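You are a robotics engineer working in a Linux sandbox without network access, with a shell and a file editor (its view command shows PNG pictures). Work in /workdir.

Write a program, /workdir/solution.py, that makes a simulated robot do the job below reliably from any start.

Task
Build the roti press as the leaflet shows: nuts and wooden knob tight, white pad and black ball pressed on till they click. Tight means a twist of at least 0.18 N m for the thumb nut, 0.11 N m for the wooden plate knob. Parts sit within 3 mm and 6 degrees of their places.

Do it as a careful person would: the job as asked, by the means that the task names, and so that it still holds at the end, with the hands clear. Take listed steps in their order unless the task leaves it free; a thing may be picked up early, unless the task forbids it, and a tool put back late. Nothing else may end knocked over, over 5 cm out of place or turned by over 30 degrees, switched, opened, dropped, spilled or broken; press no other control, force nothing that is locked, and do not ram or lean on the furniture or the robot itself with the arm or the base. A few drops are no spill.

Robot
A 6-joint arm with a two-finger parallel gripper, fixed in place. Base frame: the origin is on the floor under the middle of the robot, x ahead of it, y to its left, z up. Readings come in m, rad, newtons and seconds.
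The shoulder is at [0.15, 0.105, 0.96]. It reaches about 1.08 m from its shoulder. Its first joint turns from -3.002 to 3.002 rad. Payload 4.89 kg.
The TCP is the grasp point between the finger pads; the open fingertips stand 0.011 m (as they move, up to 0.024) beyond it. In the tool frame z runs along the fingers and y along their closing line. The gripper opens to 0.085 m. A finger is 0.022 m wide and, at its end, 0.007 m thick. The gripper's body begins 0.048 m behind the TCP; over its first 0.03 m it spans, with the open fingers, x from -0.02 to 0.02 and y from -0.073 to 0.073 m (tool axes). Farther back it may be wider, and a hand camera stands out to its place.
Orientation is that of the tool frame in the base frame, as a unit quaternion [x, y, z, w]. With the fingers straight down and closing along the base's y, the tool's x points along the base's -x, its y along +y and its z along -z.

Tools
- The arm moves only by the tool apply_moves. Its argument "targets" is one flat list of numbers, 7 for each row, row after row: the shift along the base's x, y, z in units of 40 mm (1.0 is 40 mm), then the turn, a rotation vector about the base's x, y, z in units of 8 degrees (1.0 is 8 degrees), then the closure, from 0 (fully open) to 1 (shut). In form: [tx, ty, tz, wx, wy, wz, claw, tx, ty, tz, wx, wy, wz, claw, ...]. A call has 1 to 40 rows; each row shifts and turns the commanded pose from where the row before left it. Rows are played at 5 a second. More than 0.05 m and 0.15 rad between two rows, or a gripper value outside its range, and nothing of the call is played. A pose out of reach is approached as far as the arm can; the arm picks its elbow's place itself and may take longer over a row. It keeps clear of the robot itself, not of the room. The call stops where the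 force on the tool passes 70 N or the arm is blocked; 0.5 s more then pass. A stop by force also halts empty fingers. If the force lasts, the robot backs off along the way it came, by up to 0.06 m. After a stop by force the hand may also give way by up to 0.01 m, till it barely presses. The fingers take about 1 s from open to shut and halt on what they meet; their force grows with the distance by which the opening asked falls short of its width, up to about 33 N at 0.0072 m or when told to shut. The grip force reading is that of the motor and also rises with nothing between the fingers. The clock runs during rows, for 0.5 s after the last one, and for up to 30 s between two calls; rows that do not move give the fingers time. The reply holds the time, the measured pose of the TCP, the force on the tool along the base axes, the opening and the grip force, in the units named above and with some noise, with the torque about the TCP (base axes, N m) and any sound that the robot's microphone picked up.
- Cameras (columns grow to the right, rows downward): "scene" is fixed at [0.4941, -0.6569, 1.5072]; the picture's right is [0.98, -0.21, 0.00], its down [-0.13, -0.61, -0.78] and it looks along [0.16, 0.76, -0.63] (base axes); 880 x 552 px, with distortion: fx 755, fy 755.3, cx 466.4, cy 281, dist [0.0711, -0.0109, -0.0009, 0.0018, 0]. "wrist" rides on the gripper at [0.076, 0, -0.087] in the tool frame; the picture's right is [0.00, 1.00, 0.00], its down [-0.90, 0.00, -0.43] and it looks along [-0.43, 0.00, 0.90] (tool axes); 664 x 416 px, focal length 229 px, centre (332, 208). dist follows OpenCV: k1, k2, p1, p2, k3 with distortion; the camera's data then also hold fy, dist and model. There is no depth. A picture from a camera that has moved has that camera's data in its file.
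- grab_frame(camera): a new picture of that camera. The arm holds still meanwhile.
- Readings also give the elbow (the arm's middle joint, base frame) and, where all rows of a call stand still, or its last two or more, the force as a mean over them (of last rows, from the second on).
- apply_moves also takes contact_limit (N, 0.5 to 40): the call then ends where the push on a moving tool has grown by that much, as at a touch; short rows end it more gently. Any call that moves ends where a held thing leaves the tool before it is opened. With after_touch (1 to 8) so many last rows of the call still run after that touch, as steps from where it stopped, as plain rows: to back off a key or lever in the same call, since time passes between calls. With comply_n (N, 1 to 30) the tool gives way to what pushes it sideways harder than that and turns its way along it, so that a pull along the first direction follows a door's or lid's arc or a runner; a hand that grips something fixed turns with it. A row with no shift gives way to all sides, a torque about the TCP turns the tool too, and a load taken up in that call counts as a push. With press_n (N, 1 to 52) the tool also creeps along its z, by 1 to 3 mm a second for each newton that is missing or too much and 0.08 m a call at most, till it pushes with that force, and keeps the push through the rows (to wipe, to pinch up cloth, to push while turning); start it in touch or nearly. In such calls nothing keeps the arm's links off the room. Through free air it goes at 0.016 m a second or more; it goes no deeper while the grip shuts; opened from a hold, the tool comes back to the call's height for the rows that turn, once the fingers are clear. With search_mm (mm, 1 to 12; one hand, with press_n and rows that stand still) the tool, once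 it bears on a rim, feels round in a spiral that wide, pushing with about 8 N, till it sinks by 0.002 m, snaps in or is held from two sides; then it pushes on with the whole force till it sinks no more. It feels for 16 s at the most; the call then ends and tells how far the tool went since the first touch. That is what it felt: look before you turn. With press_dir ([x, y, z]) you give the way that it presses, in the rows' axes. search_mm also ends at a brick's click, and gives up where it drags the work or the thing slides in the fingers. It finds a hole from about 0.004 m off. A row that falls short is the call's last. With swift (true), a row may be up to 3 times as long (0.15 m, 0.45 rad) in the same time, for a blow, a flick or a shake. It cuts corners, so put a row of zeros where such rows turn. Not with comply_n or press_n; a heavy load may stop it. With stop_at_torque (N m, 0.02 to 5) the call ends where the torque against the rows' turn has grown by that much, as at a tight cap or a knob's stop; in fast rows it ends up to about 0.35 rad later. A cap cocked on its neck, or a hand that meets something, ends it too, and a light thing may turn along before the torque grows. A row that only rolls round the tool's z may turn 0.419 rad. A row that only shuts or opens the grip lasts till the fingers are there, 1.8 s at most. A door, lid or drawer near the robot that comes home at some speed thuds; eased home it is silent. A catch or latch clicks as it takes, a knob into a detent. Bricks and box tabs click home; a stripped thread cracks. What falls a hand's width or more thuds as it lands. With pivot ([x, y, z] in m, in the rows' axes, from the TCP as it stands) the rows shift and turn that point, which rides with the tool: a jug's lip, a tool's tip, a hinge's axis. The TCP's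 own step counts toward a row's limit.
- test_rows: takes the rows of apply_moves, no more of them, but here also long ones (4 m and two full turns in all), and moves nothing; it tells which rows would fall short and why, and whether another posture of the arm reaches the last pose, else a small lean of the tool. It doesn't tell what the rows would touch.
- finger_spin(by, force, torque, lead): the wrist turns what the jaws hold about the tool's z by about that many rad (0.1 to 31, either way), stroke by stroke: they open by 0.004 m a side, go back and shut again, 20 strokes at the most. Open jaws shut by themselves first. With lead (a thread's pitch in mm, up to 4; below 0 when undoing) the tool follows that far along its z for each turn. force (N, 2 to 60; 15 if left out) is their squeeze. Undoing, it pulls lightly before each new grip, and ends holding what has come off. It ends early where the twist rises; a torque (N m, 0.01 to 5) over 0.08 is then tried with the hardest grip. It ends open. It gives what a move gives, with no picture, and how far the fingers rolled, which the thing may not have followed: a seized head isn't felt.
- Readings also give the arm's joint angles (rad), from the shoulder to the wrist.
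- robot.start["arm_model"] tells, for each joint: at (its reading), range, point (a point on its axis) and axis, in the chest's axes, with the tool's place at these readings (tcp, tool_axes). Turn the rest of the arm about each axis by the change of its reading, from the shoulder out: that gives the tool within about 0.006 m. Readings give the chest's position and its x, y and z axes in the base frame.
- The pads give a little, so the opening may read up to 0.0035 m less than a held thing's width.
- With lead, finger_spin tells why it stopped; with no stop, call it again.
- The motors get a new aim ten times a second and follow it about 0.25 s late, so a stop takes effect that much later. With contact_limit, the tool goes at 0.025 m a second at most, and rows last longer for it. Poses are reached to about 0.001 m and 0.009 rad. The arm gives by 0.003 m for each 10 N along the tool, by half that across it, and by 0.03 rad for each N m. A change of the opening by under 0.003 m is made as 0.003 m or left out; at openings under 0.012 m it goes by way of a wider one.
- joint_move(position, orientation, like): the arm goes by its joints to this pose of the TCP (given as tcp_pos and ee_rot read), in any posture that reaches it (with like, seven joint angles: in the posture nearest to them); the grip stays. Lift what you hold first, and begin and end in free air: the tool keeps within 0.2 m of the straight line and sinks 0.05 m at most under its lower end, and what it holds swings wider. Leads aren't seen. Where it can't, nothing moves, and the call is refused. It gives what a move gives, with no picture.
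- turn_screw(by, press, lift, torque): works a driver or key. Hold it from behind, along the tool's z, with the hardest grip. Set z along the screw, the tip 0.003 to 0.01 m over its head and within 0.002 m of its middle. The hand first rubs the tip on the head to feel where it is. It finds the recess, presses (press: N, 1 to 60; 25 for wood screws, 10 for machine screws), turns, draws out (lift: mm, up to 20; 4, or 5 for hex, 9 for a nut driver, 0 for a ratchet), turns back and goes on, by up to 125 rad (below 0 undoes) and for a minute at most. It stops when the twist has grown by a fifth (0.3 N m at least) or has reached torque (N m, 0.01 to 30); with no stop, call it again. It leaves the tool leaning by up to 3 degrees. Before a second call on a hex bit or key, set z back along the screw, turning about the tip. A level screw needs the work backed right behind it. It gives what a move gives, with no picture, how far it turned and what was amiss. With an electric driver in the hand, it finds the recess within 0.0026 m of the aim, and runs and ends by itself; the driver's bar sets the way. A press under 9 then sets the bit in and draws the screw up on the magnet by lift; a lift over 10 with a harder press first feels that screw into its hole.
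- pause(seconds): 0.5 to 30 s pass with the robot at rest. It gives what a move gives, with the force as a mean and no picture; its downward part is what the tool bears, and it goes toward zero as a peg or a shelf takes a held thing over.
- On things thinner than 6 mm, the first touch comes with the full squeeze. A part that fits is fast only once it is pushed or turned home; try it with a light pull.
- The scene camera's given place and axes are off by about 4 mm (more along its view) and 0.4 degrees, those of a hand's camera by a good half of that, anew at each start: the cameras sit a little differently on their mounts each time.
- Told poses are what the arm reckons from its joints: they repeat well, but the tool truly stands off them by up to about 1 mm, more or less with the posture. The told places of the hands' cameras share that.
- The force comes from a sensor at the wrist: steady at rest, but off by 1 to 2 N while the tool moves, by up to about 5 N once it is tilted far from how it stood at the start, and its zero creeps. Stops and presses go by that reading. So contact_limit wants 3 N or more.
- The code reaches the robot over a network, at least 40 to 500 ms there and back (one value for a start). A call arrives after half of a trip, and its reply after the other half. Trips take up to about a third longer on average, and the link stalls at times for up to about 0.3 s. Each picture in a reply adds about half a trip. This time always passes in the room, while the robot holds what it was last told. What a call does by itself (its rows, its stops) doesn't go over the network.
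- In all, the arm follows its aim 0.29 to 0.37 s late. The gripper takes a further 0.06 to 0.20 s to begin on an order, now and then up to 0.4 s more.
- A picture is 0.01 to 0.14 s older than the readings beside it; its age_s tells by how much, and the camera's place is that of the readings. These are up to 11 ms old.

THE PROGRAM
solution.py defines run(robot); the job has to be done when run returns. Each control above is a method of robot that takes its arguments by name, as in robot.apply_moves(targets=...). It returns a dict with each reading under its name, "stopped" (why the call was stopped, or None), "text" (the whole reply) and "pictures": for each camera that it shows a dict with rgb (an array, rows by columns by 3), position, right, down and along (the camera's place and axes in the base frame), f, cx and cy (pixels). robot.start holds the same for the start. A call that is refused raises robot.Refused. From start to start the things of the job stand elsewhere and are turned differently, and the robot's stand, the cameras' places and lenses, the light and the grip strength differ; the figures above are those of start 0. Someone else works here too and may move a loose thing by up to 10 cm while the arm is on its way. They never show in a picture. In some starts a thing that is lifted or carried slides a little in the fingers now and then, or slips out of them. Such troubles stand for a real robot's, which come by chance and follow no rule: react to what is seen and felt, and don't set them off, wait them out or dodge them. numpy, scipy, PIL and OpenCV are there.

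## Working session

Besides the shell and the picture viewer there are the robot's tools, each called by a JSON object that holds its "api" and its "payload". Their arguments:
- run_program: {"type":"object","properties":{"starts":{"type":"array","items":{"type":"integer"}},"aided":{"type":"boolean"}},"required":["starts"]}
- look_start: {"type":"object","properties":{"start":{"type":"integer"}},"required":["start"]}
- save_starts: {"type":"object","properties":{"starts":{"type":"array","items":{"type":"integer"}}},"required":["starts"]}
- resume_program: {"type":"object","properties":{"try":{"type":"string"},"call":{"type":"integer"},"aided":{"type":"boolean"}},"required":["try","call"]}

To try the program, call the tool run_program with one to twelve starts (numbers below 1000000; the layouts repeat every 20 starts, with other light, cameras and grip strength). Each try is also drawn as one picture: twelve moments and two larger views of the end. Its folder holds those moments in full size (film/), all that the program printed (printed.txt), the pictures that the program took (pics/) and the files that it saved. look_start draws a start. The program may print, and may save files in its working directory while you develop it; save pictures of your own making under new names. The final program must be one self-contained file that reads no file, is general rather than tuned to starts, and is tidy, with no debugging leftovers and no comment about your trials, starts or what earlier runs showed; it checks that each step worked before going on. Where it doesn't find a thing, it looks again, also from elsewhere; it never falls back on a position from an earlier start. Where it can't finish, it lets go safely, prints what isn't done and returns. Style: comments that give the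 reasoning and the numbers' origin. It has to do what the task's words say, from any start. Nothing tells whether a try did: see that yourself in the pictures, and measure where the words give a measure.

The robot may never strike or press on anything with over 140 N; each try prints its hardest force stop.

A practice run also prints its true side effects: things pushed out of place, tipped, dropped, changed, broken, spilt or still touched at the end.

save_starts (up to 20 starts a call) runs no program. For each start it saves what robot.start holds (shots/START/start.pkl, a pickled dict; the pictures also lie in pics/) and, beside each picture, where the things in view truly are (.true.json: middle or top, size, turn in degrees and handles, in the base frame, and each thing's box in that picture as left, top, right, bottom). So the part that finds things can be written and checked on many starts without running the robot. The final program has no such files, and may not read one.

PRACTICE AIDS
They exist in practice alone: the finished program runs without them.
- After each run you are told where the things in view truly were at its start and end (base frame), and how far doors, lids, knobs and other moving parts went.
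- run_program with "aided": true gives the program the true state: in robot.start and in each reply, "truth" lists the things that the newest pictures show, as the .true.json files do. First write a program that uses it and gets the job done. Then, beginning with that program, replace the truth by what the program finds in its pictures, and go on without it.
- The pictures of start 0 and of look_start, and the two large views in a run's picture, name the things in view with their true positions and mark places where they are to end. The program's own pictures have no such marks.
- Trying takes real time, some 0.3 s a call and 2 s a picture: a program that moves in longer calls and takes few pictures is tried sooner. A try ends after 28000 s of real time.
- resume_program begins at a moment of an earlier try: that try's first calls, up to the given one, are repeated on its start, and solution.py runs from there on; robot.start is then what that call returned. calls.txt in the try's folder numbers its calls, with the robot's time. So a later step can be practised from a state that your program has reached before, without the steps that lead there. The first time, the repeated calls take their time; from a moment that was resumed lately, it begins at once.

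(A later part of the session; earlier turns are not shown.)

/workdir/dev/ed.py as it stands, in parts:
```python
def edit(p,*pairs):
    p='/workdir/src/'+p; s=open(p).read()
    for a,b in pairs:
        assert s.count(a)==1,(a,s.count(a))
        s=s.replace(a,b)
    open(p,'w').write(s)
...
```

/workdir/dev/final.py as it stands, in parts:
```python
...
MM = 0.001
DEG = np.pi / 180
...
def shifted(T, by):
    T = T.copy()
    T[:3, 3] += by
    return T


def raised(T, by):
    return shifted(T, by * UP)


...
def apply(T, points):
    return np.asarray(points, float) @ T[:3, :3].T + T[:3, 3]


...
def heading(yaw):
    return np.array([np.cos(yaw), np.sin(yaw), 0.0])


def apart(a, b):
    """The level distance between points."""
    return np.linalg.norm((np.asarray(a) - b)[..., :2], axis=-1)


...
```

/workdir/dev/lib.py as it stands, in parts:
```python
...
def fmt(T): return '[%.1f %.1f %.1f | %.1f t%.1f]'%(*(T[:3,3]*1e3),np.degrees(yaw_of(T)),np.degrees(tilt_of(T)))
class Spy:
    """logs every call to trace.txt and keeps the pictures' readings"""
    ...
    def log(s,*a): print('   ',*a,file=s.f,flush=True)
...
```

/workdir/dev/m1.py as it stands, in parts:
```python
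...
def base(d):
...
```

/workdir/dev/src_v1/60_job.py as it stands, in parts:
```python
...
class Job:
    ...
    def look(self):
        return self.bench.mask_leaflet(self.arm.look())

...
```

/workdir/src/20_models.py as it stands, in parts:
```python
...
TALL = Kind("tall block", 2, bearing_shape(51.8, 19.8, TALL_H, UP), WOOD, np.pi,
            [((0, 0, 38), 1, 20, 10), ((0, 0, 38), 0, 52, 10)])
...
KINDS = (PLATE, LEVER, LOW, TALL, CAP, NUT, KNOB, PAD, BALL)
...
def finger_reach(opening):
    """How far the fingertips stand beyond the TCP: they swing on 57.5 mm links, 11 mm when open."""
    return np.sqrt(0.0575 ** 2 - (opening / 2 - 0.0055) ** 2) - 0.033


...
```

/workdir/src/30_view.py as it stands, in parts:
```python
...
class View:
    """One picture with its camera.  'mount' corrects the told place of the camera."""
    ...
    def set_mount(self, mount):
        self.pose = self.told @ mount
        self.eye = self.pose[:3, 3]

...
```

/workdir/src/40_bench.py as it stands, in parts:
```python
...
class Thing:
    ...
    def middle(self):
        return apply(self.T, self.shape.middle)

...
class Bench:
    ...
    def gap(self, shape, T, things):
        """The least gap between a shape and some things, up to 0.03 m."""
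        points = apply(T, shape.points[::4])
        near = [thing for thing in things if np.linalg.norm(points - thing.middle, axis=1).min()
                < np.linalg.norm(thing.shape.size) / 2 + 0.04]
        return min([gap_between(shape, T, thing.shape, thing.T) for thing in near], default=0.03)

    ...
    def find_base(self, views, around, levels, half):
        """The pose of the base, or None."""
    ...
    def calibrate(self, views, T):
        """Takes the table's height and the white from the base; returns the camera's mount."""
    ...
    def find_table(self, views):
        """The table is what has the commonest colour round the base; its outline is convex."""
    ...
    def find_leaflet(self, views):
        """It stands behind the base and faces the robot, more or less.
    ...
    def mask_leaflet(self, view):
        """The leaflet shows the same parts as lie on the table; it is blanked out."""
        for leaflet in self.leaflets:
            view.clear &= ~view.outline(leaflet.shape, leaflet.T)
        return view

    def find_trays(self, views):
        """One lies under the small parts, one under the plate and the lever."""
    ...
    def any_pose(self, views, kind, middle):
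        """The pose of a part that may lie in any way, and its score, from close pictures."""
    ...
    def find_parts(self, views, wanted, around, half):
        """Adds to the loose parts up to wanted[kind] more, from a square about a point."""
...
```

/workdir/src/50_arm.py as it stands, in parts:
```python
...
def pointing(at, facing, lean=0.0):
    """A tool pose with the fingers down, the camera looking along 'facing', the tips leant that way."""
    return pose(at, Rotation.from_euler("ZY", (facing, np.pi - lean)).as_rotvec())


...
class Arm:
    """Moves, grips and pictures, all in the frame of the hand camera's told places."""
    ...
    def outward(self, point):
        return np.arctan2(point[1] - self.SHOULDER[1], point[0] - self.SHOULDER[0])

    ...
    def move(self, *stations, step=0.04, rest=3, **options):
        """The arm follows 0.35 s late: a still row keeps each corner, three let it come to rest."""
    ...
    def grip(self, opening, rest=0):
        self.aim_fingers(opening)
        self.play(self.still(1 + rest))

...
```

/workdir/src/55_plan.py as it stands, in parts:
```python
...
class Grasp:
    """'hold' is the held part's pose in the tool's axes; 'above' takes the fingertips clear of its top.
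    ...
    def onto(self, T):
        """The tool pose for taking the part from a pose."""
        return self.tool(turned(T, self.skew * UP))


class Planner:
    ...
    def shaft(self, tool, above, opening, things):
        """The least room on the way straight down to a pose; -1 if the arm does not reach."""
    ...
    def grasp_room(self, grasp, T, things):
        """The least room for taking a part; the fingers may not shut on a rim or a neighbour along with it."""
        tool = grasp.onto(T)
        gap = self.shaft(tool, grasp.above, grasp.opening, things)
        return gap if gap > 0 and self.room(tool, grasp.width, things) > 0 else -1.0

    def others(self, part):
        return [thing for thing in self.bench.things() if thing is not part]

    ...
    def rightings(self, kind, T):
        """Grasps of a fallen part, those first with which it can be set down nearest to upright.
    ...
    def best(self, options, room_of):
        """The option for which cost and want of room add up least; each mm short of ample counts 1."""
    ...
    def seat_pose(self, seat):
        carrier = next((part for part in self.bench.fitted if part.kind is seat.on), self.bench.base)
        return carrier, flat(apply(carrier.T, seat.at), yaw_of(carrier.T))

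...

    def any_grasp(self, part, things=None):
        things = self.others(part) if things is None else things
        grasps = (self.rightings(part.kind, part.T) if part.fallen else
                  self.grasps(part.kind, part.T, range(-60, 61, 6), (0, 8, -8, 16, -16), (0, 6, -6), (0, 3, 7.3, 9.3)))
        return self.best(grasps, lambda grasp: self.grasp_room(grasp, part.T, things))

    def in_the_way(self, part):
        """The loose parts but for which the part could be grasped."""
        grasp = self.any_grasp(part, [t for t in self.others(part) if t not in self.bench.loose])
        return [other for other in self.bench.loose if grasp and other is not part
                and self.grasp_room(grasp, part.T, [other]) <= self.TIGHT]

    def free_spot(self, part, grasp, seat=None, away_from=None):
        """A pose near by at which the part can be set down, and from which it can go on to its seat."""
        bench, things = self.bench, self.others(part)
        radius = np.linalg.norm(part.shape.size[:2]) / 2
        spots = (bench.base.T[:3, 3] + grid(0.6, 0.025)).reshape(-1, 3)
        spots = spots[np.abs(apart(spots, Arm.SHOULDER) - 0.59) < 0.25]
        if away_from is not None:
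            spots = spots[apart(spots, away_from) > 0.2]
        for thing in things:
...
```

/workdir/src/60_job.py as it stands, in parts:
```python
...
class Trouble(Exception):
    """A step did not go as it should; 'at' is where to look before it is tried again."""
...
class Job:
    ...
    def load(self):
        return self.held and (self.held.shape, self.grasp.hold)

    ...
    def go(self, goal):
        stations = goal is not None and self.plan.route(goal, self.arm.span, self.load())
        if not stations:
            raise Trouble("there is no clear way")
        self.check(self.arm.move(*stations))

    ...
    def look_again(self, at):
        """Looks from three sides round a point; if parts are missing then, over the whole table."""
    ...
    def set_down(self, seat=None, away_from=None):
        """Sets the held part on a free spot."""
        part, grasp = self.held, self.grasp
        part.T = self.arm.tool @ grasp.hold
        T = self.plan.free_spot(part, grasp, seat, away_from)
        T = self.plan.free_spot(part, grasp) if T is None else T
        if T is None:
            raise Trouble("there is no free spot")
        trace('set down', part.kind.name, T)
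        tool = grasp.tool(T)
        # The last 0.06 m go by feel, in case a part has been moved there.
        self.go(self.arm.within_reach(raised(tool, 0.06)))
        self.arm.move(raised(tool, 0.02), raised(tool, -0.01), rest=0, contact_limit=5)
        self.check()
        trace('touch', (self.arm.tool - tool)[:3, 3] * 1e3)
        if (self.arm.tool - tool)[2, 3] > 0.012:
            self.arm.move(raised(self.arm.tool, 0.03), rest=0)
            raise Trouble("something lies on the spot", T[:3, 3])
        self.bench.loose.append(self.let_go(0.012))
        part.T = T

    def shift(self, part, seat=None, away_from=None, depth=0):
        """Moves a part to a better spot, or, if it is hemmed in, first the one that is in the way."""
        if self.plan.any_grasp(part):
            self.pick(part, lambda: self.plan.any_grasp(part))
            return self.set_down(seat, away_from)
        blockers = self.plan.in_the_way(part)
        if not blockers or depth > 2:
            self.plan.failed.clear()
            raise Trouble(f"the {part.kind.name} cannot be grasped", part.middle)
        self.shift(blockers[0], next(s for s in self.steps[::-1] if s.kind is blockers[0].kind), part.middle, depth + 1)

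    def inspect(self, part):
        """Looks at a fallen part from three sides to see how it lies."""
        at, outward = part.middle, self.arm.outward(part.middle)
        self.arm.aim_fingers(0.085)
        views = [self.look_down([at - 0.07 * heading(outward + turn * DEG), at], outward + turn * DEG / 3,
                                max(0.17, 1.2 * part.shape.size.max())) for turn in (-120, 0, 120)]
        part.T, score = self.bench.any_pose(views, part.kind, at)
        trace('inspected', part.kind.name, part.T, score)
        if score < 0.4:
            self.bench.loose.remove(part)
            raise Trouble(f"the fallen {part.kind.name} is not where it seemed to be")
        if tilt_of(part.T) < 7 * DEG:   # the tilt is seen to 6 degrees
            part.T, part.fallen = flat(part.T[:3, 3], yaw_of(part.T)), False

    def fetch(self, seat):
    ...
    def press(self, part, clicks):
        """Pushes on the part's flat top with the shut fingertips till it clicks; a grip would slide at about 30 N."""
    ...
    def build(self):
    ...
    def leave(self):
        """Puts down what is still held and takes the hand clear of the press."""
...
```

```bash
cd /workdir; cat src/40_bench.py; cat dev/exp_right.py
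```

```text
# ---------------------------------------------------------------- what stands on the table

class Thing:
    def __init__(self, shape, T, kind=None):
        self.shape, self.T, self.kind = shape, T, kind
        self.regrasped = self.fallen = False   # a fallen part is not known to stand upright
        self.snags = 0

    @property
    def middle(self):
        return apply(self.T, self.shape.middle)

    def covers(self, points, margin):
        """Which points lie in the thing or within a margin of it."""
        own = apply(inverse(self.T), points)
        near = np.all(np.abs(own - self.shape.middle) < self.shape.size / 2 + margin, -1)
        near[near] = self.shape.distance(own[near]) < margin
        return near


def gap_between(shape, T, other, place, enough=0.03):
    """The gap between two shapes, below 0 where they overlap; 'enough' if it is at least that."""
    gaps = [enough]
    for a, b, into in ((shape, other, inverse(place) @ T), (other, shape, inverse(T) @ place)):
        points = apply(into, np.vstack([a.points, a.corners[0].mean(0)]))
        points = points[np.all(np.abs(points - b.middle) < b.size / 2 + enough, 1)]
        if len(points):
            gaps.append(b.distance(points).min())
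    return min(gaps)


class Bench:
    """The table and the things on it, as found in pictures."""

    CELL = 4 * MM      # of the map of colours
    MIDDLE = 13 * MM   # that map's height over the floor: within all the small parts

    def __init__(self):
        self.level = None     # height of the table top
        self.white = None     # tint of the base's disc
        self.area = None      # the table top's outline
        self.base = None
        self.leaflets, self.trays, self.loose, self.fitted = [], [], [], []
        self.upset = False    # something has fallen: parts may lie in any way, and on the press as well

    def solids(self):
        return [self.base] + self.leaflets + self.loose + self.fitted

    def things(self):
        return self.solids() + self.trays

    def floor(self, point):
        """The height of the tray's floor or of the table under a point."""
        for tray in self.trays:
            if np.all(np.abs(apply(inverse(tray.T), point))[:2] < tray.shape.size[:2] / 2):
                return self.level + TRAY_FLOOR * MM
        return self.level

    def inside(self, point):
        """How far a point is from the table's edge; below 0 beyond it."""
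        return cv2.pointPolygonTest(self.area, (float(point[0]), float(point[1])), True)

    def move_base(self, T):
        for part in self.fitted:
            part.T = T @ inverse(self.base.T) @ part.T
        self.base.T = T

    def gap(self, shape, T, things):
        """The least gap between a shape and some things, up to 0.03 m."""
        points = apply(T, shape.points[::4])
        near = [thing for thing in things if np.linalg.norm(points - thing.middle, axis=1).min()
                < np.linalg.norm(thing.shape.size) / 2 + 0.04]
        return min([gap_between(shape, T, thing.shape, thing.T) for thing in near], default=0.03)

    # ---- colours

    def shows(self, tint, tints):
        return np.sum(((tints - self.white - tint[0]) / tint[1]) ** 2, -1) < 1

    def tints_from_above(self, views, points):
        """The tints at points, each from the view that sees it best."""
        tints, best = np.full(points.shape, -9.0), np.zeros(points.shape[:-1])
        for view in views:
            rating = view.rating(points)
            better, best = rating > best, np.maximum(rating, best)
            tints[better] = view.pick(view.tints, view.project(points[better]))
        return tints

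    def filled(self, views, kind, T):
        """The share of a part's outline that has its colour."""
        inner = [view.tints[view.outline(kind.shape, T) & view.clear] for view in views]
        return np.mean(np.r_[self.shows(kind.tint, np.vstack(inner)), False])

    # ---- the big things

    @staticmethod
    def discs(views, tiles, count):
        """The likeliest places of a 150 mm disc, such as both plates have; the tiles are 0.12 m wide."""
        found, places = [], []
        for at in tiles:
            seeing = best_views(views, at)
            score, T = scan(seeing, DISC_SHAPE, [flat(at)], 0.06, 6 * MM, 3)
            if score > 0.3:
                # Print has edges everywhere; a plate has few within its rim.
                within = seeing[0].project(apply(T, circle(50, 0, 60) * MM))
                found.append((score - seeing[0].pick(seeing[0].strokes(3).max(0), within).mean() / 400, T[:3, 3]))
        for _, at in sorted(found, key=lambda f: -f[0]):
            places += [at] * all(apart(at, place) > 0.02 for place in places)
        return places[:count]

    def find_base(self, views, around, levels, half):
        """The pose of the base, or None."""
        tiles = [[*(around + shift)[:2], level + 0.043] for level in levels
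                 for shift in grid(half, 0.12).reshape(-1, 3)]
        found = []
        for at in self.discs(views, np.array(tiles), 5):
            seeing = best_views(views, at)
            _, T = scan(seeing, BASE_SHAPE, yaws(at - 0.043 * UP, 2 * np.pi, 3 * DEG), 12 * MM, 4 * MM, 2)
            # The board looks the same both ways round; only the studs' heights differ.
            found += [self.fit_mount(seeing, turned(T, turn * UP)) for turn in (0, np.pi)]
        for view in views:
            view.set_mount(np.eye(4))
        _, T, support = max(found, key=lambda f: f[2], default=(None, None, 0))
        return T if support > 0.7 else None

    @staticmethod
    def fit_mount(views, T):
        """Fits the camera's mount and the base's pose together: (mount, pose, support)."""
        def scene(x):
            return [(view, view.told @ pose(x[:3], x[3:6]), BASE_SHAPE, T @ flat(x[6:9], x[9]), ()) for view in views]

        x, support = adjust(scene, [2.5 * MM] * 3 + [0.25 * DEG] * 3 + [4 * MM] * 3 + [2 * DEG],
                            (8, 6, 4, 3, 2, 2, 1.5, 1.5))
        return pose(x[:3], x[3:6]), T @ flat(x[6:9], x[9]), support

    def calibrate(self, views, T):
        """Takes the table's height and the white from the base; returns the camera's mount."""
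        mount, T, _ = self.fit_mount(views, T)
        for view in views:
            view.set_mount(mount)
        self.base, self.level = Thing(BASE_SHAPE, T), T[2, 3]
        self.white = np.median(self.tints_from_above(views, apply(T, circle(50, DISC_TOP, 60) * MM)), 0)
        return mount

    def find_table(self, views):
        """The table is what has the commonest colour round the base; its outline is convex."""
        points = self.base.T[:3, 3] + grid(1.0, 0.01)
        tints = self.tints_from_above(views, points)
        ring = tints[np.abs(apart(points, self.base.T[:3, 3]) - 0.19) < 0.02]
        alike = np.sum(((ring[:, None] - ring) / (0.4, 0.045, 0.06)) ** 2, -1) < 1
        colour = np.median(ring[alike[alike.sum(1).argmax()]], 0)
        mask = np.sum(((tints - colour) / (0.6, 0.05, 0.08)) ** 2, -1) < 1
        mask = cv2.morphologyEx(mask.astype(np.uint8), cv2.MORPH_OPEN, np.ones((3, 3), np.uint8))
        _, labels, sizes, _ = cv2.connectedComponentsWithStats(mask)
        patches = (mask > 0) & (sizes[labels, cv2.CC_STAT_AREA] > 40)   # specks on walls and floor are smaller
        own = np.vstack([points[patches], apply(self.base.T, BASE_SHAPE.corners[0])])
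        self.area = cv2.convexHull(own[:, :2].astype(np.float32))

    def find_leaflet(self, views):
        """It stands behind the base and faces the robot, more or less.

        Print has edges everywhere, so the search goes by the step from the dark table to the white paper.
        """
        away = np.arctan2(self.base.T[1, 3], self.base.T[0, 3])
        spots = (self.base.T[:3, 3] + 0.25 * heading(away) + grid(0.26, 0.012)).reshape(-1, 3)
        # Points on the sheet's foot and sides, each with the way inwards, as (up its slope, along its foot).
        border = np.array([(0, y, 1, 0) for y in np.linspace(-0.195, 0.195, 14)]
                          + [(up, side * 0.21, 0, -side) for up in np.linspace(0.015, 0.2, 8) for side in (1, -1)])
        on_sheet = np.array([(0.5, 0, 0.866), (0, 1, 0)])
        pairs = np.array([(border[:, :2] + inwards * border[:, 2:]) @ on_sheet for inwards in (0.01, -0.01)])
        found = []
        for yaw in away + np.arange(-60, 61, 4) * DEG:
            points, score = apply(flat(0, yaw), pairs)[:, :, None] + spots, 0
            for view in views:
                pixels = view.project(points)
                inner, outer = view.pick(view.tints[..., 0], pixels).astype(float)
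                score = score + np.sum(np.clip(inner - outer, -0.5, 0.5) * view.pick(view.clear, pixels).all(0), 0)
            found.append((score.max(), flat(spots[score.argmax()], yaw)))
        found.sort(key=lambda f: -f[0])
        T, support = max((refine(views, LEAFLET_SHAPE, T, (9, 9, 0, 0, 0, 3), reaches=(9, 6, 4, 3, 2))
                          for _, T in found[:3]), key=lambda f: f[1])
        self.leaflets = [Thing(LEAFLET_SHAPE, T)] if support > 0.25 else []

    def mask_leaflet(self, view):
        """The leaflet shows the same parts as lie on the table; it is blanked out."""
        for leaflet in self.leaflets:
            view.clear &= ~view.outline(leaflet.shape, leaflet.T)
        return view

    def find_trays(self, views):
        """One lies under the small parts, one under the plate and the lever."""
        self.trays = []
        for long in (False, True):
            parts = [part.middle for part in self.loose if (part.kind in (PLATE, LEVER)) == long]
            if parts:
                at = np.r_[np.median(parts, 0)[:2], self.level]
                seeing = best_views(views, at, 4)
                _, T = scan(seeing, TRAY_SHAPE, yaws(at, np.pi, 3 * DEG), 0.12, 6 * MM, 3)
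                _, T = scan(seeing, TRAY_SHAPE, [turned(T, t * DEG * UP) for t in range(-3, 4)], 0.01, 1.5 * MM)
                T, support = refine(seeing, TRAY_SHAPE, T, (2, 2, 0, 0, 0, 1), reaches=(2, 1.5, 1.5))
                if support > 0.3:
                    self.trays.append(Thing(TRAY_SHAPE, T))
                    self.trays[-1].score = support

    # ---- the parts

    def judge(self, views, kind, T, spreads=(3, 3, 3, 0, 0, 6), reaches=(3, 2, 1.5)):
        """A part's refined pose, and how well edges and colour bear it out (0..1)."""
        spreads = np.array(spreads) * [1, 1, 1, 1, 1, kind.period > 0 or spreads[3] > 0]
        T, support = refine(views, kind.shape, T, spreads, reaches=reaches)
        return T, support * min(1, self.filled(views, kind, T) / 0.6) if views else 0.0

    def any_pose(self, views, kind, middle):
        """The pose of a part that may lie in any way, and its score, from close pictures."""
        def fit(poses, at):
            poses = [shifted(T, at - apply(T, kind.shape.middle)) for T in poses]
            poses = [raised(T, rise * MM) for T in poses for rise in (-5, 0, 5)]
            T = scan(views, kind.shape, poses, 0.01, 2 * MM, 2)[1]
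            T, score = self.judge(views, kind, T, (3, 3, 4, 10, 10, 6), (6, 4, 3, 2, 1.5, 1.5))
            # The wrong way up, the outline fits as well; so holes and grooves that are found count for a pose.
            return (score - 0.4) * sum(len(view.edges(kind.shape, T)[0]) for view in views), T, score

        slants = [kind.lying((0, slant, 0)) for slant in (45, 135)] if kind.period == 0 else []
        found = [fit([flat(0, (quarter + yaw) * DEG) @ rest for yaw in range(0, 90, 10)], middle)
                 for rest in kind.rests + slants for quarter in (0, 90, 180, 270)]
        # It may also lean on something.
        for (_, T, _), half in product(sorted(found, key=lambda f: -f[0])[:4], (0, 180)):
            leans = [lean * DEG * heading((half + way) * DEG) for lean in (15, 30) for way in range(0, 180, 30)]
            found.append(fit([turned(T, lean) for lean in leans], apply(T, kind.shape.middle)))
        return max(found, key=lambda f: f[0])[1:]

    def candidates(self, views, kind, points, tints):
        """Places where there may be a part of this kind, as (score, pose)."""
        coloured = self.shows(kind.tint, tints).astype(np.float32)
        every = {PLATE: 30, LEVER: 18}.get(kind, 7)   # cells to a tile: 120, 72 or 28 mm
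        shares = cv2.blur(coloured, (every, every))[::every, ::every]
        tiles = points[::every, ::every][shares > (0.08 if kind is LEVER else 0.12)] - self.MIDDLE * UP
        if kind is PLATE:
            discs = self.discs(views, tiles + PLATE_H * MM * UP, 3)
            return [scan(best_views(views, at), kind.shape, yaws(at - PLATE_H * MM * UP, kind.period, 3 * DEG),
                         6 * MM, 3 * MM) for at in discs]
        if kind is LEVER:
            found, red = [], points[coloured > 0]
            for at in tiles:
                # The red bar gives the direction but for a half turn.
                along = np.linalg.eigh(np.cov(red[apart(red, at) < 0.07, :2].T))[1][:, 1]
                turns = np.arctan2(along[1], along[0]) + np.r_[-8:9:2, 172:189:2] * DEG
                found.append(scan(best_views(views, at), kind.shape, [flat(at, t) for t in turns], 0.04, 4 * MM, 2))
            return found
        poses = yaws(0, kind.period, 10 * DEG)
        if self.upset:
            # The outline is much the same upside down and after a half turn, so one side and one end will do.
            poses += [T @ rest for rest in kind.rests[1:3] for T in yaws(0, np.pi, 15 * DEG)]
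        return [scan(best_views(views, at), kind.shape, [shifted(T, at) for T in poses], 0.016, 2 * MM) for at in tiles]

    def find_parts(self, views, wanted, around, half):
        """Adds to the loose parts up to wanted[kind] more, from a square about a point."""
        points = grid(half, self.CELL) + [*around[:2], self.level + TRAY_FLOOR * MM / 2]
        for height in (BOARD_TOP, DISC_TOP, DISC_TOP + PLATE_H) if self.upset else ():
            under = points * (1, 1, 0) + (self.level + (height - 3) * MM) * UP
            on_press = np.any([thing.covers(under, 0) for thing in [self.base] + self.fitted], 0)
            points[on_press, 2] = self.level + height * MM
        points += self.MIDDLE * UP
        tints = self.tints_from_above(views, points)
        outline = np.zeros(points.shape[:2], np.uint8)
        cv2.fillConvexPoly(outline, np.rint((self.area - points[0, 0, :2]) / self.CELL).astype(np.int32), 1)
        tints[outline == 0] = -9
        for thing in self.solids():
            tints[thing.covers(points, 4 * MM)] = -9
        found = []
        for kind in (kind for kind in KINDS if wanted.get(kind)):
            tried = []
            for score, T in sorted(self.candidates(views, kind, points, tints), key=lambda f: -f[0]):
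                at = apply(T, kind.shape.middle)
                if score > 0.2 and len(tried) < 2 * wanted[kind] + 6 and all(apart(at, t) > 8 * MM for t in tried):
                    tried.append(at)
                    seeing = best_views(views, at)
                    T, score = self.any_pose(seeing, kind, at) if self.upset else self.judge(seeing, kind, T)
                    found.append((T, score, kind))
        wanted = dict(wanted)
        for T, score, kind in sorted(found, key=lambda f: -f[1]):
            part = Thing(kind.shape, T, kind)
            part.fallen = self.upset
            over = apply(T, kind.shape.points)[:, 2].min() - self.level
            free = all(gap_between(kind.shape, T, thing.shape, thing.T) > -3 * MM for thing in self.solids())
            if score > 0.35 and wanted[kind] and free and -6 * MM < over < (0.1 if part.fallen else 0.012):
                wanted[kind] -= 1
                self.loose.append(part)
                self.loose[-1].score = score
exec(open('/workdir/dev/lib.py').read())
import traceback
NAMES={'low block':'low bearing block','tall block':'tall bearing block','cap':'bearing cap','thumb nut':'thumb nut','wooden knob':'wooden plate knob','white pad':'pressure pad','black ball':'lever ball'}
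def run(robot):
    global trace
    r=Spy(robot)
    def trace(*words): r.log(*[fmt(w) if isinstance(w,np.ndarray) and w.shape==(4,4) else '%.2f'%w if isinstance(w,(float,np.floating)) else w for w in words])
    job=Job(r); job.survey(); arm,bench=job.arm,job.bench
    rng=np.random.default_rng(int(abs(bench.base.T[0,3])*1e6))
    kinds=[NUT,CAP,KNOB,BALL,NUT,PAD,LOW,TALL]; rng.shuffle(kinds)
    for kind in kinds:
        try:
            seat=next(s for s in job.steps if s.kind is kind)
            for p in bench.loose: p.snags=0
            job.fetch(seat); part=job.held; g=job.grasp
            a,b=part.middle,bench.base.middle; share=rng.choice([0.05,0.25,0.45,0.6,0.9]); to=a+(b-a)*share+rng.normal(0,0.03,3); to[2]=bench.level+0.165
            way=unit((b-a)*[1,1,0])
            job.go(arm.within_reach(pointing(to-0.03*way,arm.outward(to)+rng.uniform(-1,1),rng.choice([-0.7,0.5]))))
            trace('=== drop',kind.name)
            rows=[arm.row(way*0.01)]; arm.aim_fingers(g.width+0.02); rows+=[arm.row(way*0.01)]*3+arm.still(5)
            job.held=None; arm.play(rows); bench.upset=True
            for p in bench.loose: p.snags=2*(p.kind is kind)
            trouble=Trouble('drop',arm.tool[:3,3]); log=[]; n0=r.n
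            insp=job.inspect
            def inspect(p):
                try: insp(p)
                finally:
                    t=min([u for u in r.truth if u['name']==NAMES[kind.name]],key=lambda u:np.linalg.norm(np.array(u['centre'])-p.middle),default=None)
                    log.append('%.0f(%s)'%(np.degrees(tilt_of(p.T)),t['tilt'] if t and np.linalg.norm(np.array(t['centre'])-p.middle)<0.02 else '?'))
            job.inspect=inspect
            for k in range(5):
                try:
                    if trouble.at is not None or not job.held: job.look_again(trouble.at)
                    if not job.held: job.fetch(seat)
                    log.append('HELD'); job.set_down(seat); break
                except Trouble as e:
                    trouble=e; log.append('<%s>'%e); trace('TROUBLE',e)
            del job.inspect
            print(kind.name,n0,*log)
            if job.missing():
                print('  missing',[k.name for k in job.missing()])
                for k,n in job.missing().items(): k.count-=n
        except Trouble as e:
            print(kind.name,'trouble',e)
            if job.held: job.held=None; arm.grip(0.085)
        except Exception: print(traceback.format_exc()[-500:]); break
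```

```bash
cd /workdir; cat dev/lib.py; cat dev/ed.py; sed -n 1,75p src/30_view.py; cat dev/doc.txt
```

```text
import sys,os,glob,pickle,time,json
for f in sorted(glob.glob('/workdir/src/*.py')): exec(compile(open(f).read(),f,'exec'))
sys.path.insert(0,'/workdir/dev')
from mont import mont
np.set_printoptions(precision=2,suppress=True,linewidth=200)
def overlay(v,items,pad=12,scale=3,size=None,masked=False,box=None):
    P=np.vstack([v.edges(S,T)[1] for S,T in items]+[np.zeros((0,2))])
    if box is None:
        lo=np.clip(P.min(0)-pad,0,np.array(v.rgb.shape[1::-1])-20).astype(int); hi=np.maximum(np.minimum(P.max(0)+pad,v.rgb.shape[1::-1]).astype(int),lo+20)
    else: lo,hi=np.array(box[:2]),np.array(box[2:])
    im=v.rgb[lo[1]:hi[1],lo[0]:hi[0]]; im=(255*(im/255)**0.7).astype(np.uint8)
    if size: scale=min(size[0]/im.shape[1],size[1]/im.shape[0])
    im=cv2.resize(im,None,fx=scale,fy=scale,interpolation=cv2.INTER_CUBIC)
    for p in P.clip(-5e3,5e3): cv2.circle(im,tuple(np.rint(((p-lo+.5)*scale-.5)*4).astype(int)),3,(0,255,0),-1,cv2.LINE_AA,2)
    return im
def fmt(T): return '[%.1f %.1f %.1f | %.1f t%.1f]'%(*(T[:3,3]*1e3),np.degrees(yaw_of(T)),np.degrees(tilt_of(T)))
class Spy:
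    """logs every call to trace.txt and keeps the pictures' readings"""
    def __init__(s,robot):
        s.r=robot; s.start=robot.start; s.Refused=robot.Refused; s.f=open('trace.txt','w'); s.n=0; s.last=robot.start; s.truth=robot.start.get('truth'); s.meta={}
    def __getattr__(s,name):
        def call(**kw):
            t=time.time(); r=getattr(s.r,name)(**kw); s.n+=1
            if r.get('truth'): s.truth=r['truth']
            k={a:(round(b,3) if isinstance(b,float) else b) for a,b in kw.items() if a!='targets'}
            if 'targets' in kw:
                a=np.array(kw['targets']).reshape(-1,7); k['d']='%d:%s/%s/c%.2f'%(len(a),a[:,:3].sum(0)*40,a[:,3:6].sum(0)*8,a[-1,6])
            if 'tcp_pos' in r:
                s.last=r
                ex=[l for l in r['text'].split('\n') if not l.startswith(('t:','tcp_pos','ee_rot','contact_force','wrist_torque','gripper_','joint angles','elbow','chest','joints allow','mean force'))]
                print('#%d'%s.n,name[:6],k,'t%.0f'%r['t'],np.array(r['tcp_pos'])*1e3,'F',np.array(r.get('mean force',r['contact_force'])),'M',np.array(r['wrist_torque']),'w%.1f/%.0f'%(r['gripper_width']*1e3,r['gripper_force']),*ex,file=s.f,flush=True)
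            else:
                print('#%d'%s.n,name,k,file=s.f,flush=True)
                s.meta[s.n]=dict(opening=s.last['gripper_width'],tcp=s.last['tcp_pos'],q=s.last['ee_rot'],truth=r.get('truth'))
                json.dump(s.meta,open('meta.json','w'))
            return r
        return call
    def log(s,*a): print('   ',*a,file=s.f,flush=True)
def views_of(run,mount=None):
    """{spy number: View} for the wrist pictures of a run"""
    meta=json.load(open(run+'/meta.json')); out={}
    files=sorted(f for f in glob.glob(run+'/pics/*_*.png') if not os.path.basename(f).startswith('000'))
    files.sort(key=lambda f:int(os.path.basename(f).split('_')[0]))
    class D(dict):
        def __getitem__(s,n):
            f=dict.__getitem__(s,n); c=json.load(open(f[:-4]+'.json')); c['rgb']=cv2.imread(f)[:,:,::-1].copy()
            return View(c,mount,meta[str(n)]['opening']) if 'wrist' in f else View(c)
    return D(zip(sorted(map(int,meta)),files[-len(meta):]))
def offline_survey(run,parts=True):
    """redoes the survey's perception from a run's pictures"""
    V=views_of(run); tr=open(run+'/trace.txt').read().split('stock')[0]
    ns=[int(l.split()[0][1:]) for l in tr.split('\n') if 'grab_frame' in l]
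    vs=[V[n] for n in ns]; fan,close,outer=vs[:4],vs[4:8],vs[8:]
    b=Bench(); base=[float(x) for x in tr.split(' base [')[1].split(' t0')[0].replace('|','').split()]
    M=b.calibrate(close+fan,flat(np.array(base[:3])*MM,base[3]*DEG))
    for v in outer: v.set_mount(M)
    b.find_leaflet(fan); views=[b.mask_leaflet(v) for v in fan+outer]; b.find_table(views)
    if parts: b.find_parts(views,{k:k.count for k in KINDS},b.base.T[:3,3],0.8); b.find_trays(views)
    return b,views,M
def edit(p,*pairs):
    p='/workdir/src/'+p; s=open(p).read()
    for a,b in pairs:
        assert s.count(a)==1,(a,s.count(a))
        s=s.replace(a,b)
    open(p,'w').write(s)
def between(p,a,b,new):
    p='/workdir/src/'+p; s=open(p).read(); assert s.count(a)==1,(a,s.count(a))
    i=s.index(a); j=s.index(b,i) if b else len(s)
    open(p,'w').write(s[:i]+new+s[j:])


# ---------------------------------------------------------------- pictures

class View:
    """One picture with its camera.  'mount' corrects the told place of the camera."""

    def __init__(self, picture, mount=None, opening=None):
        axes = np.array([picture[k] for k in ("right", "down", "along")], float).T
        self.told = pose(picture["position"], Rotation.from_matrix(axes).as_rotvec())
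        self.set_mount(np.eye(4) if mount is None else mount)
        self.focal = np.array([picture["f"], picture.get("fy", picture["f"])], float)
        # The told centre counts from the picture's corner, array indices from the first pixel's middle.
        self.centre = np.array([picture["cx"], picture["cy"]], float) - 0.5
        self.dist = np.array(picture.get("dist", np.zeros(5)), float)
        self.rgb = np.asarray(picture["rgb"])
        smooth = cv2.GaussianBlur(self.rgb.astype(np.float32), (0, 0), 0.6)
        self.light = np.rint(smooth.mean(-1)).astype(np.uint8)
        self.slope = [np.rint(cv2.Scharr(smooth, -1, dx, 1 - dx)).astype(np.int16) for dx in (1, 0)]   # 32 times
        self.stroke_maps = {}
        self.clear = np.zeros(self.rgb.shape[:2], bool)
        self.clear[3:-3, 3:-3] = True
        if opening is not None:
            self.tool = self.told @ inverse(CAMERA_ON_TOOL)
            self.clear &= ~self.outline(fingers_in_view(round(opening / MM)), self.tool, grow=2)

    def set_mount(self, mount):
        self.pose = self.told @ mount
        self.eye = self.pose[:3, 3]

    def project(self, points, camera=None):
        camera = self.pose if camera is None else camera
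        local = (np.asarray(points, float) - camera[:3, 3]) @ camera[:3, :3]
        depth = np.maximum(local[..., 2], 5 * MM)
        x, y = local[..., 0] / depth, local[..., 1] / depth
        if self.dist.any():
            k1, k2, p1, p2, k3 = self.dist
            r2 = np.minimum(x * x + y * y, 3.0)   # the lens formula folds back far outside the picture
            scale = 1 + r2 * (k1 + r2 * (k2 + r2 * k3))
            x, y = (x * scale + 2 * p1 * x * y + p2 * (r2 + 2 * x * x),
                    y * scale + 2 * p2 * x * y + p1 * (r2 + 2 * y * y))
        return np.stack([x, y], -1) * self.focal + self.centre

    def on_level(self, pixels, height):
        """Where the rays through these pixels meet a level plane."""
        xy = (np.asarray(pixels, float).reshape(-1, 1, 2) - self.centre) / self.focal
        xy = cv2.undistortPoints(xy, np.eye(3), self.dist).reshape(-1, 2)
        rays = np.c_[xy, np.ones(len(xy))] @ self.pose[:3, :3].T
        return self.eye + rays * ((height - self.eye[2]) / np.minimum(rays[:, 2], -0.02))[:, None]

    def pixel_size(self, point):
        return np.linalg.norm(point - self.eye) / self.focal[0]

    def pick(self, image, pixels):
        """The image's values at the nearest pixels; off the picture, those of its border."""
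        at = np.rint(pixels).astype(int)
        return image[at[..., 1].clip(0, image.shape[0] - 1), at[..., 0].clip(0, image.shape[1] - 1)]

    def outline(self, shape, T, grow=0):
        """The pixels that a shape covers."""
        mask = np.zeros(self.rgb.shape[:2], np.uint8)
        for corners in shape.corners:
            points = apply(T, corners)
            depth = (points - self.eye) @ self.pose[:3, 2] - 0.01
            # What lies behind the camera is cut off, 0.01 m before the lens.
            front, back = np.nonzero(np.outer(depth > 0, depth <= 0))
            share = depth[front] / (depth[front] - depth[back])
            cuts = points[front] + (points[back] - points[front]) * share[:, None]
            points = np.vstack([points[depth > 0], cuts])
            if len(points):
                cv2.fillConvexPoly(mask, cv2.convexHull((self.project(points) * 8).astype(np.int32)), 1, shift=3)
        if grow:
            mask = cv2.dilate(mask, np.ones((2 * grow + 1, 2 * grow + 1), np.uint8))
        return mask > 0

"""Builds the roti press in the order of its leaflet.

Seeing.  Base, parts, trays and leaflet are known as solid shapes.  A shape is found by sliding its
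edges over the hand camera's pictures, and measured by fitting them to the pictures' edges.  The
same fit on the base also yields the camera's true mount and the table's height.

Planning.  Grasps, free spots and ways are chosen by the room that hand, arm and held part have
among those shapes.  A part that is hemmed in or too far out for an upright hand is first set down
somewhere better; one that has fallen over is stood up again.

Fitting.  Each part is looked at just before it is taken, and again in the fingers over its seat.
It is lowered by feel.  Nuts and knob are turned till the twist rises, pad and ball are pushed till
they click, and all other parts are checked in a picture.  When a step goes wrong, the robot looks
round again and repeats it; after five failures in one step it clears its hand and says what is left.
"""
```

```bash
cd /workdir; cp -r src dev/src_v4; python3 - <<'E'
exec(open('dev/ed.py').read())
edit('60_job.py',
('''        if (self.arm.tool - tool)[2, 3] > 0.012:
''','''        # A part that has slid down in the fingers touches early, by up to the depth of the grip.
        if (self.arm.tool - tool)[2, 3] > max(grasp.above - Grasp.CLEAR, 0.008) + 4 * MM:
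'''),
('''        blockers = self.plan.in_the_way(part)
        if not blockers or depth > 2:
            self.plan.failed.clear()
            raise Trouble(f"the {part.kind.name} cannot be grasped", part.middle)
        self.shift(blockers[0], next(s for s in self.steps[::-1] if s.kind is blockers[0].kind), part.middle, depth + 1)
''','''        blockers = self.plan.in_the_way(part)
        if not blockers or depth > 2:
            return self.draw_clear(part)
        self.shift(blockers[0], next(s for s in self.steps[::-1] if s.kind is blockers[0].kind), part.middle, depth + 1)

    def draw_clear(self, part):
        """Slides a part out of a corner with the shut fingertips; 4 N are too little to move the press."""
        arm, way = self.arm, self.plan.way_out(part)
        self.plan.failed.clear()
        if way is None:
            raise Trouble(f"the {part.kind.name} cannot be grasped", part.middle)
        tool, shift = way
        trace('draw', tool, shift * 1e3)
        arm.grip(0)
        self.go(raised(tool, 0.03))
        arm.move(raised(tool, -6 * MM), rest=0, contact_limit=3)
        arm.move(shifted(arm.tool, shift), step=2 * MM, press_n=4)
        arm.move(raised(arm.tool, 0.03), step=0.01, rest=0)
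        part.T = shifted(part.T, shift)
'''))
edit('55_plan.py',
('''    def any_grasp(self, part, things=None):
        things = self.others(part) if things is None else things
        grasps = (self.rightings(part.kind, part.T) if part.fallen else
                  self.grasps(part.kind, part.T, range(-60, 61, 6), (0, 8, -8, 16, -16), (0, 6, -6), (0, 3, 7.3, 9.3)))
        return self.best(grasps, lambda grasp: self.grasp_room(grasp, part.T, things))
''','''    def all_grasps(self, part):
        if part.fallen:
            return self.rightings(part.kind, part.T)
        return self.grasps(part.kind, part.T, range(-60, 61, 6), (0, 8, -8, 16, -16), (0, 6, -6), (0, 3, 7.3, 9.3))

    def any_grasp(self, part, things=None):
        things = self.others(part) if things is None else things
        return self.best(self.all_grasps(part), lambda grasp: self.grasp_room(grasp, part.T, things))
'''),
('''    def free_spot(self''','''    def way_out(self, part):
        """A short slide after which a part could be grasped: (tool pose on its top, shift), or None."""
        things, grasps = self.others(part), self.all_grasps(part)
        grasps = grasps[::1 + len(grasps) // 60]   # a sample of them all tells enough
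        top = np.r_[part.middle[:2], apply(part.T, part.shape.points)[:, 2].max() + finger_reach(0)]
        tools = [pointing(top, self.arm.outward(top) + turn * DEG) for turn in range(-90, 90, 30)]
        # The gaps are measured with the part 3 mm off what it lies on.
        lifted = raised(part.T, 3 * MM)
        least = min(0, self.bench.gap(part.shape, lifted, things)) - MM
        for length, way in product((0.02, 0.035), np.arange(0, 360, 30) * DEG):
            steps = np.linspace(0, length * heading(way), 4)
            if (all(self.bench.gap(part.shape, shifted(lifted, step), things) > least for step in steps)
                    and any(self.grasp_room(g, shifted(part.T, steps[-1]), things) > 3 * MM for g in grasps)):
                for tool in tools:
                    if all(self.shaft(shifted(tool, step), 0.03, 0, things) > 3 * MM for step in steps):
                        return tool, steps[-1]
        return None

    def free_spot(self'''))
E
cat > dev/exp_drag.py <<'E'
exec(open('/workdir/dev/lib.py').read())
import traceback
def replay77(job):
    run='/workdir/runs/027_start77'
    fs=sorted(glob.glob(run+'/pics/*_wrist.png'))[1:]
    def view(f,mount=None):
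        c=json.load(open(f[:-4]+'.json')); c['rgb']=cv2.imread(f)[:,:,::-1].copy(); return View(c,mount,0.085)
    vs=[view(f) for f in fs[:14]]; fan,close,outer=vs[:4],vs[4:8],vs[8:14]
    b=job.bench; T=pickle.load(open('/workdir/dev/b17.pkl','rb')) if 0 else None
    T=b.find_base(fan,np.array([0.64,0.25,0.74]),[0.74],0.3)
    b.calibrate(fan,T); M=b.calibrate(close+fan,b.base.T)
    for v in outer: v.set_mount(M)
    b.find_leaflet(fan); views=[b.mask_leaflet(v) for v in fan+outer]; b.find_table(views)
    b.find_parts(views,{k:k.count for k in KINDS},b.base.T[:3,3],0.8); b.find_trays(views)
    job.arm.mount=M; job.fan=[v.tool for v in fan+outer]
    return fs,view
def fitted_to(job,n,extra):
    b=job.bench
    for seat in job.steps[:n]:
        p=min((p for p in b.loose if p.kind is seat.kind),key=lambda p:apart(p.middle,Arm.SHOULDER))
        b.loose.remove(p); p.T=job.plan.seat_pose(seat)[1]; b.fitted.append(p)
    for p in [p for p in b.loose if p.kind is extra]: b.loose.remove(p)
    job.done=n
def run(robot):
    global trace
    r=Spy(robot)
    def trace(*words): r.log(*[fmt(w) if isinstance(w,np.ndarray) and w.shape==(4,4) else '%.2f'%w if isinstance(w,(float,np.floating)) else w for w in words])
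    job=Job(r); replay77(job); fitted_to(job,10,TALL); job.bench.upset=True
    job.arm.look()
    job.survey=lambda: job.look_again(job.arm.tool[:3,3])
    job.steps=job.steps[:12]
    try: job.build()
    except Exception: print(traceback.format_exc()[-700:])
    job.leave()
E
cat > dev/t_drag.py <<'E'
exec(open('/workdir/dev/exp_drag.py').read())
class R: start=pickle.load(open('/workdir/shots/17/start.pkl','rb'))
job=Job(R); fs,view=replay77(job); fitted_to(job,10,TALL); b=job.bench; b.upset=True
vs=[view(f,job.arm.mount) for f in fs if f.split('/')[-1][:3] in ('362','364','366')]
T,s=b.any_pose(vs,TALL,np.array([0.659,0.290,0.782])); print(fmt(T),s,[p.kind.name for p in b.loose])
p=Thing(TALL.shape,T,TALL); p.fallen=True; b.loose.append(p)
t=time.time(); print(job.plan.any_grasp(p),time.time()-t)
t=time.time(); w=job.plan.way_out(p); print(w and (fmt(w[0]),w[1]*1e3),time.time()-t, fmt(b.base.T))
p.T=shifted(p.T,w[1]); g=job.plan.any_grasp(p); print(g and (fmt(g.onto(p.T)),g.width,fmt(g.rest)))
E
python3 dev/t_drag.py
```

```text
[642.3 270.4 781.6 | 139.6 t89.7] 0.6860689286616902 ['cap', 'thumb nut', 'lever', 'cap', 'black ball', 'thumb nut']
None 3.069706439971924
('[658.1 289.0 816.1 | -154.2 t180.0]', array([ -0., -35.,   0.])) 1.482050895690918 [569.8 343.3 739.9 | -39.8 t0.0]
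('[666.9 264.3 796.5 | -130.4 t179.8]', 0.052000000000000005, '[0.0 24.5 9.9 | -0.0 t90.0]')
```

```bash
cd /workdir; cp dev/exp_drag.py solution.py
```

```text
(no output)
```

{"api": "resume_program", "payload": {"try": "027_start77", "call": 310}}

```text
start 77: the program ran to its end; ended at 1031 s after 93 calls; force stops 0; side effects: none; picture: runs/028_start77/film.png
truly, at the start (base frame, m): roti press base middle [0.571, 0.345, 0.792], turned -40.0 degrees; upper press plate middle [0.233, 0.523, 0.757], turned -138.0 degrees; press lever middle [0.337, 0.483, 0.757], turned 42.0 degrees; low bearing block middle [0.756, 0.167, 0.754], turned -50.0 degrees; bearing cap middle [0.568, 0.127, 0.746], turned -111.0 degrees; low bearing block middle [0.809, 0.11, 0.754], turned -48.0 degrees; bearing cap middle [0.718, 0.026, 0.75], turned -46.0 degrees; tall bearing block middle [0.773, 0.212, 0.768], turned 147.0 degrees; bearing cap middle [0.48, 0.192, 0.746], turned -116.0 degrees; tall bearing block middle [0.957, 0.311, 0.764], turned -36.0 degrees; bearing cap middle [0.764, 0.068, 0.75], turned -50.0 degrees; thumb nut middle [0.771, -0.032, 0.751], turned 133.0 degrees; thumb nut middle [0.817, 0.011, 0.751], turned 133.0 degrees; thumb nut middle [0.862, 0.053, 0.751], turned 133.0 degrees; thumb nut middle [1.015, 0.179, 0.747], turned 61.0 degrees; pressure pad middle [0.62, 0.041, 0.754], turned 133.0 degrees
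truly, at the end (base frame, m): roti press base middle [0.571, 0.344, 0.792], turned -40.0 degrees; upper press plate middle [0.554, 0.357, 0.797], turned -40.0 degrees; press lever middle [0.565, 0.35, 0.826], turned -40.0 degrees; low bearing block middle [0.518, 0.454, 0.782], turned -39.0 degrees; bearing cap middle [0.454, 0.376, 0.799], turned -40.0 degrees; low bearing block middle [0.454, 0.375, 0.782], turned -39.0 degrees; bearing cap middle [0.718, 0.026, 0.75], turned -46.0 degrees; tall bearing block middle [0.688, 0.313, 0.796], turned 140.0 degrees; bearing cap middle [0.518, 0.453, 0.799], turned -40.0 degrees; tall bearing block middle [0.624, 0.236, 0.796], turned -40.0 degrees; bearing cap middle [0.764, 0.068, 0.75], turned -50.0 degrees; thumb nut middle [0.506, 0.463, 0.813], turned 53.0 degrees; thumb nut middle [0.442, 0.386, 0.813], turned 12.0 degrees; thumb nut middle [0.862, 0.053, 0.751], turned 133.0 degrees; thumb nut middle [1.015, 0.179, 0.747], turned 61.0 degrees; pressure pad middle [0.57, 0.344, 0.802], turned 94.0 degrees
```

```bash
cd /workdir; cat runs/028_start77/printed.txt; grep -v '^#' runs/028_start77/trace.txt | cut -c1-160; grep -A8 " draw " runs/028_start77/trace.txt | cut -c1-230
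```

```text
    stock thumb nut:0.79 tall block:0.78 missing []
    === step 10 tall block
    inspected tall block [642.2 270.2 781.8 | 139.7 t89.9] 0.70
    draw [658.1 288.9 816.2 | -154.2 t180.0] [ -0. -35.   0.]
    inspected tall block [642.2 236.3 781.9 | 139.6 t89.8] 0.81
    overhead tall block [642.3 236.3 781.9 | 139.6 t89.8] 0.96 [ 0.04 -0.01  0.  ]
    both [642.4 236.1 782.4 | 139.6 t89.8] 0.94 over floor 42.55 cost 31.23
    gripped [ 0.02 -0.08  0.  ] hold [38.44 -0.11 12.41]
    load 1.00
    set down tall block [534.6 237.9 750.0 | -37.0 t90.0]
    touch [1.19 0.23 0.39]
    inspected tall block [535.2 237.4 750.1 | -37.2 t90.5] 0.76
    overhead tall block [535.6 237.3 750.1 | -37.0 t90.5] 0.97 [ 0.45 -0.07  0.  ]
    both [535.5 237.4 750.2 | -37.0 t90.5] 0.95 over floor 10.29 cost 3.62
    gripped [ 0.56 -0.41  0.  ] hold [-26.41  -0.29  40.26]
    load 0.60
    set down tall block [544.8 218.3 739.9 | 140.9 t0.0]
    touch [ 0.24 -0.25  0.64]
    inspected tall block [544.5 217.4 739.6 | -39.1 t0.1] 0.91
    overhead tall block [544.8 217.2 739.6 | -39.0 t0.0] 1.00 [ 0.28 -0.28  0.  ]
    both [544.7 217.0 740.2 | -39.1 t0.0] 0.95 over floor 0.28 cost 1.05
    gripped [0.16 0.01 0.  ] hold [-0.08 -0.19 49.2 ]
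    load 1.10
    in hand [-0.49  0.    6.35] 0.83 slid True
    carrier [-0.1 -0.0 0.0 | 0.0 t0.0] 0.83
    local [-0.08 -0.04  0.  ] 0.78
    touch [ 0.51 -0.3  -0.23]
    placed [0.47 0.11 0.  ] -0.30 0.83
    === step 11 lever
    overhead lever [342.0 487.0 743.3 | 42.4 t0.0] 0.88 [ 0.25 -0.1   0.  ]
    both [342.0 487.0 743.4 | 42.3 t0.0] 0.87 over floor -0.45 cost 1.50
    gripped [-0.06  0.09  0.  ] hold [19.92  0.09 28.97]
    load 3.20
    in hand [-0.7   0.    0.23] 0.92 slid False
    carrier [0.0 -0.1 0.0 | 0.2 t0.0] 0.92
    touch [0.1  0.8  0.14]
    placed [-0.29 -0.18  0.  ] -0.36 0.79
    draw [658.1 288.9 816.2 | -154.2 t180.0] [ -0. -35.   0.]
#14 apply_ {'d': '1:[0. 0. 0.]/[0. 0. 0.]/c1.00'} t846 [747.5 318.9 865.1] F [-1.18 -0.43  0.81] M [ 0.04 -0.19  0.02] w0.0/20
#15 apply_ {'d': '13:[-88.43 -28.96 -18.6 ]/[  0.41  -0.15 -39.98]/c1.00'} t850 [659.2 289.9 846.8] F [-0.73 -0.08  0.69] M [ 0.02 -0.11  0.02] w0.0/20
#16 apply_ {'contact_limit': 3, 'd': '1:[ -0.13   0.04 -36.3 ]/[-0.25  0.06  0.13]/c1.00'} t852 [659.4 290.3 816.2] F [-1.2 -0.2  2.1] M [ 0.05 -0.21  0.02] w0.0/20 stopped in row 1: the force on the tool changed by as much as was
#17 apply_ {'press_n': 4, 'd': '21:[  0. -35.   0.]/[-0.  0. -0.]/c1.00'} t857 [659.3 256.4 816.1] F [-1.    0.77  3.7 ] M [ 0.01 -0.11  0.03] w0.0/16
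#18 apply_ {'d': '4:[ 0.  0. 30.]/[0. 0. 0.]/c1.00'} t858 [658.8 256.2 844.6] F [-1.  -0.4  0. ] M [ 0.06 -0.14  0.01] w0.0/21
#19 apply_ {'d': '14:[81.23 46.08 20.6 ]/[ -0.02  -0.12 -42.65]/c0.00'} t862 [740.5 301.9 865.5] F [-1.01  0.01  0.6 ] M [ 0.05 -0.11  0.04] w85.2/0
#20 grab_frame {'camera': 'wrist'}
#21 apply_ {'d': '8:[-76.13 -44.92  -0.57]/[ 0.22  0.16 39.8 ]/c0.00'} t865 [664.1 257.2 864.9] F [-0.85 -0.24  0.85] M [ 0.05 -0.09  0.01] w85.2/0
```

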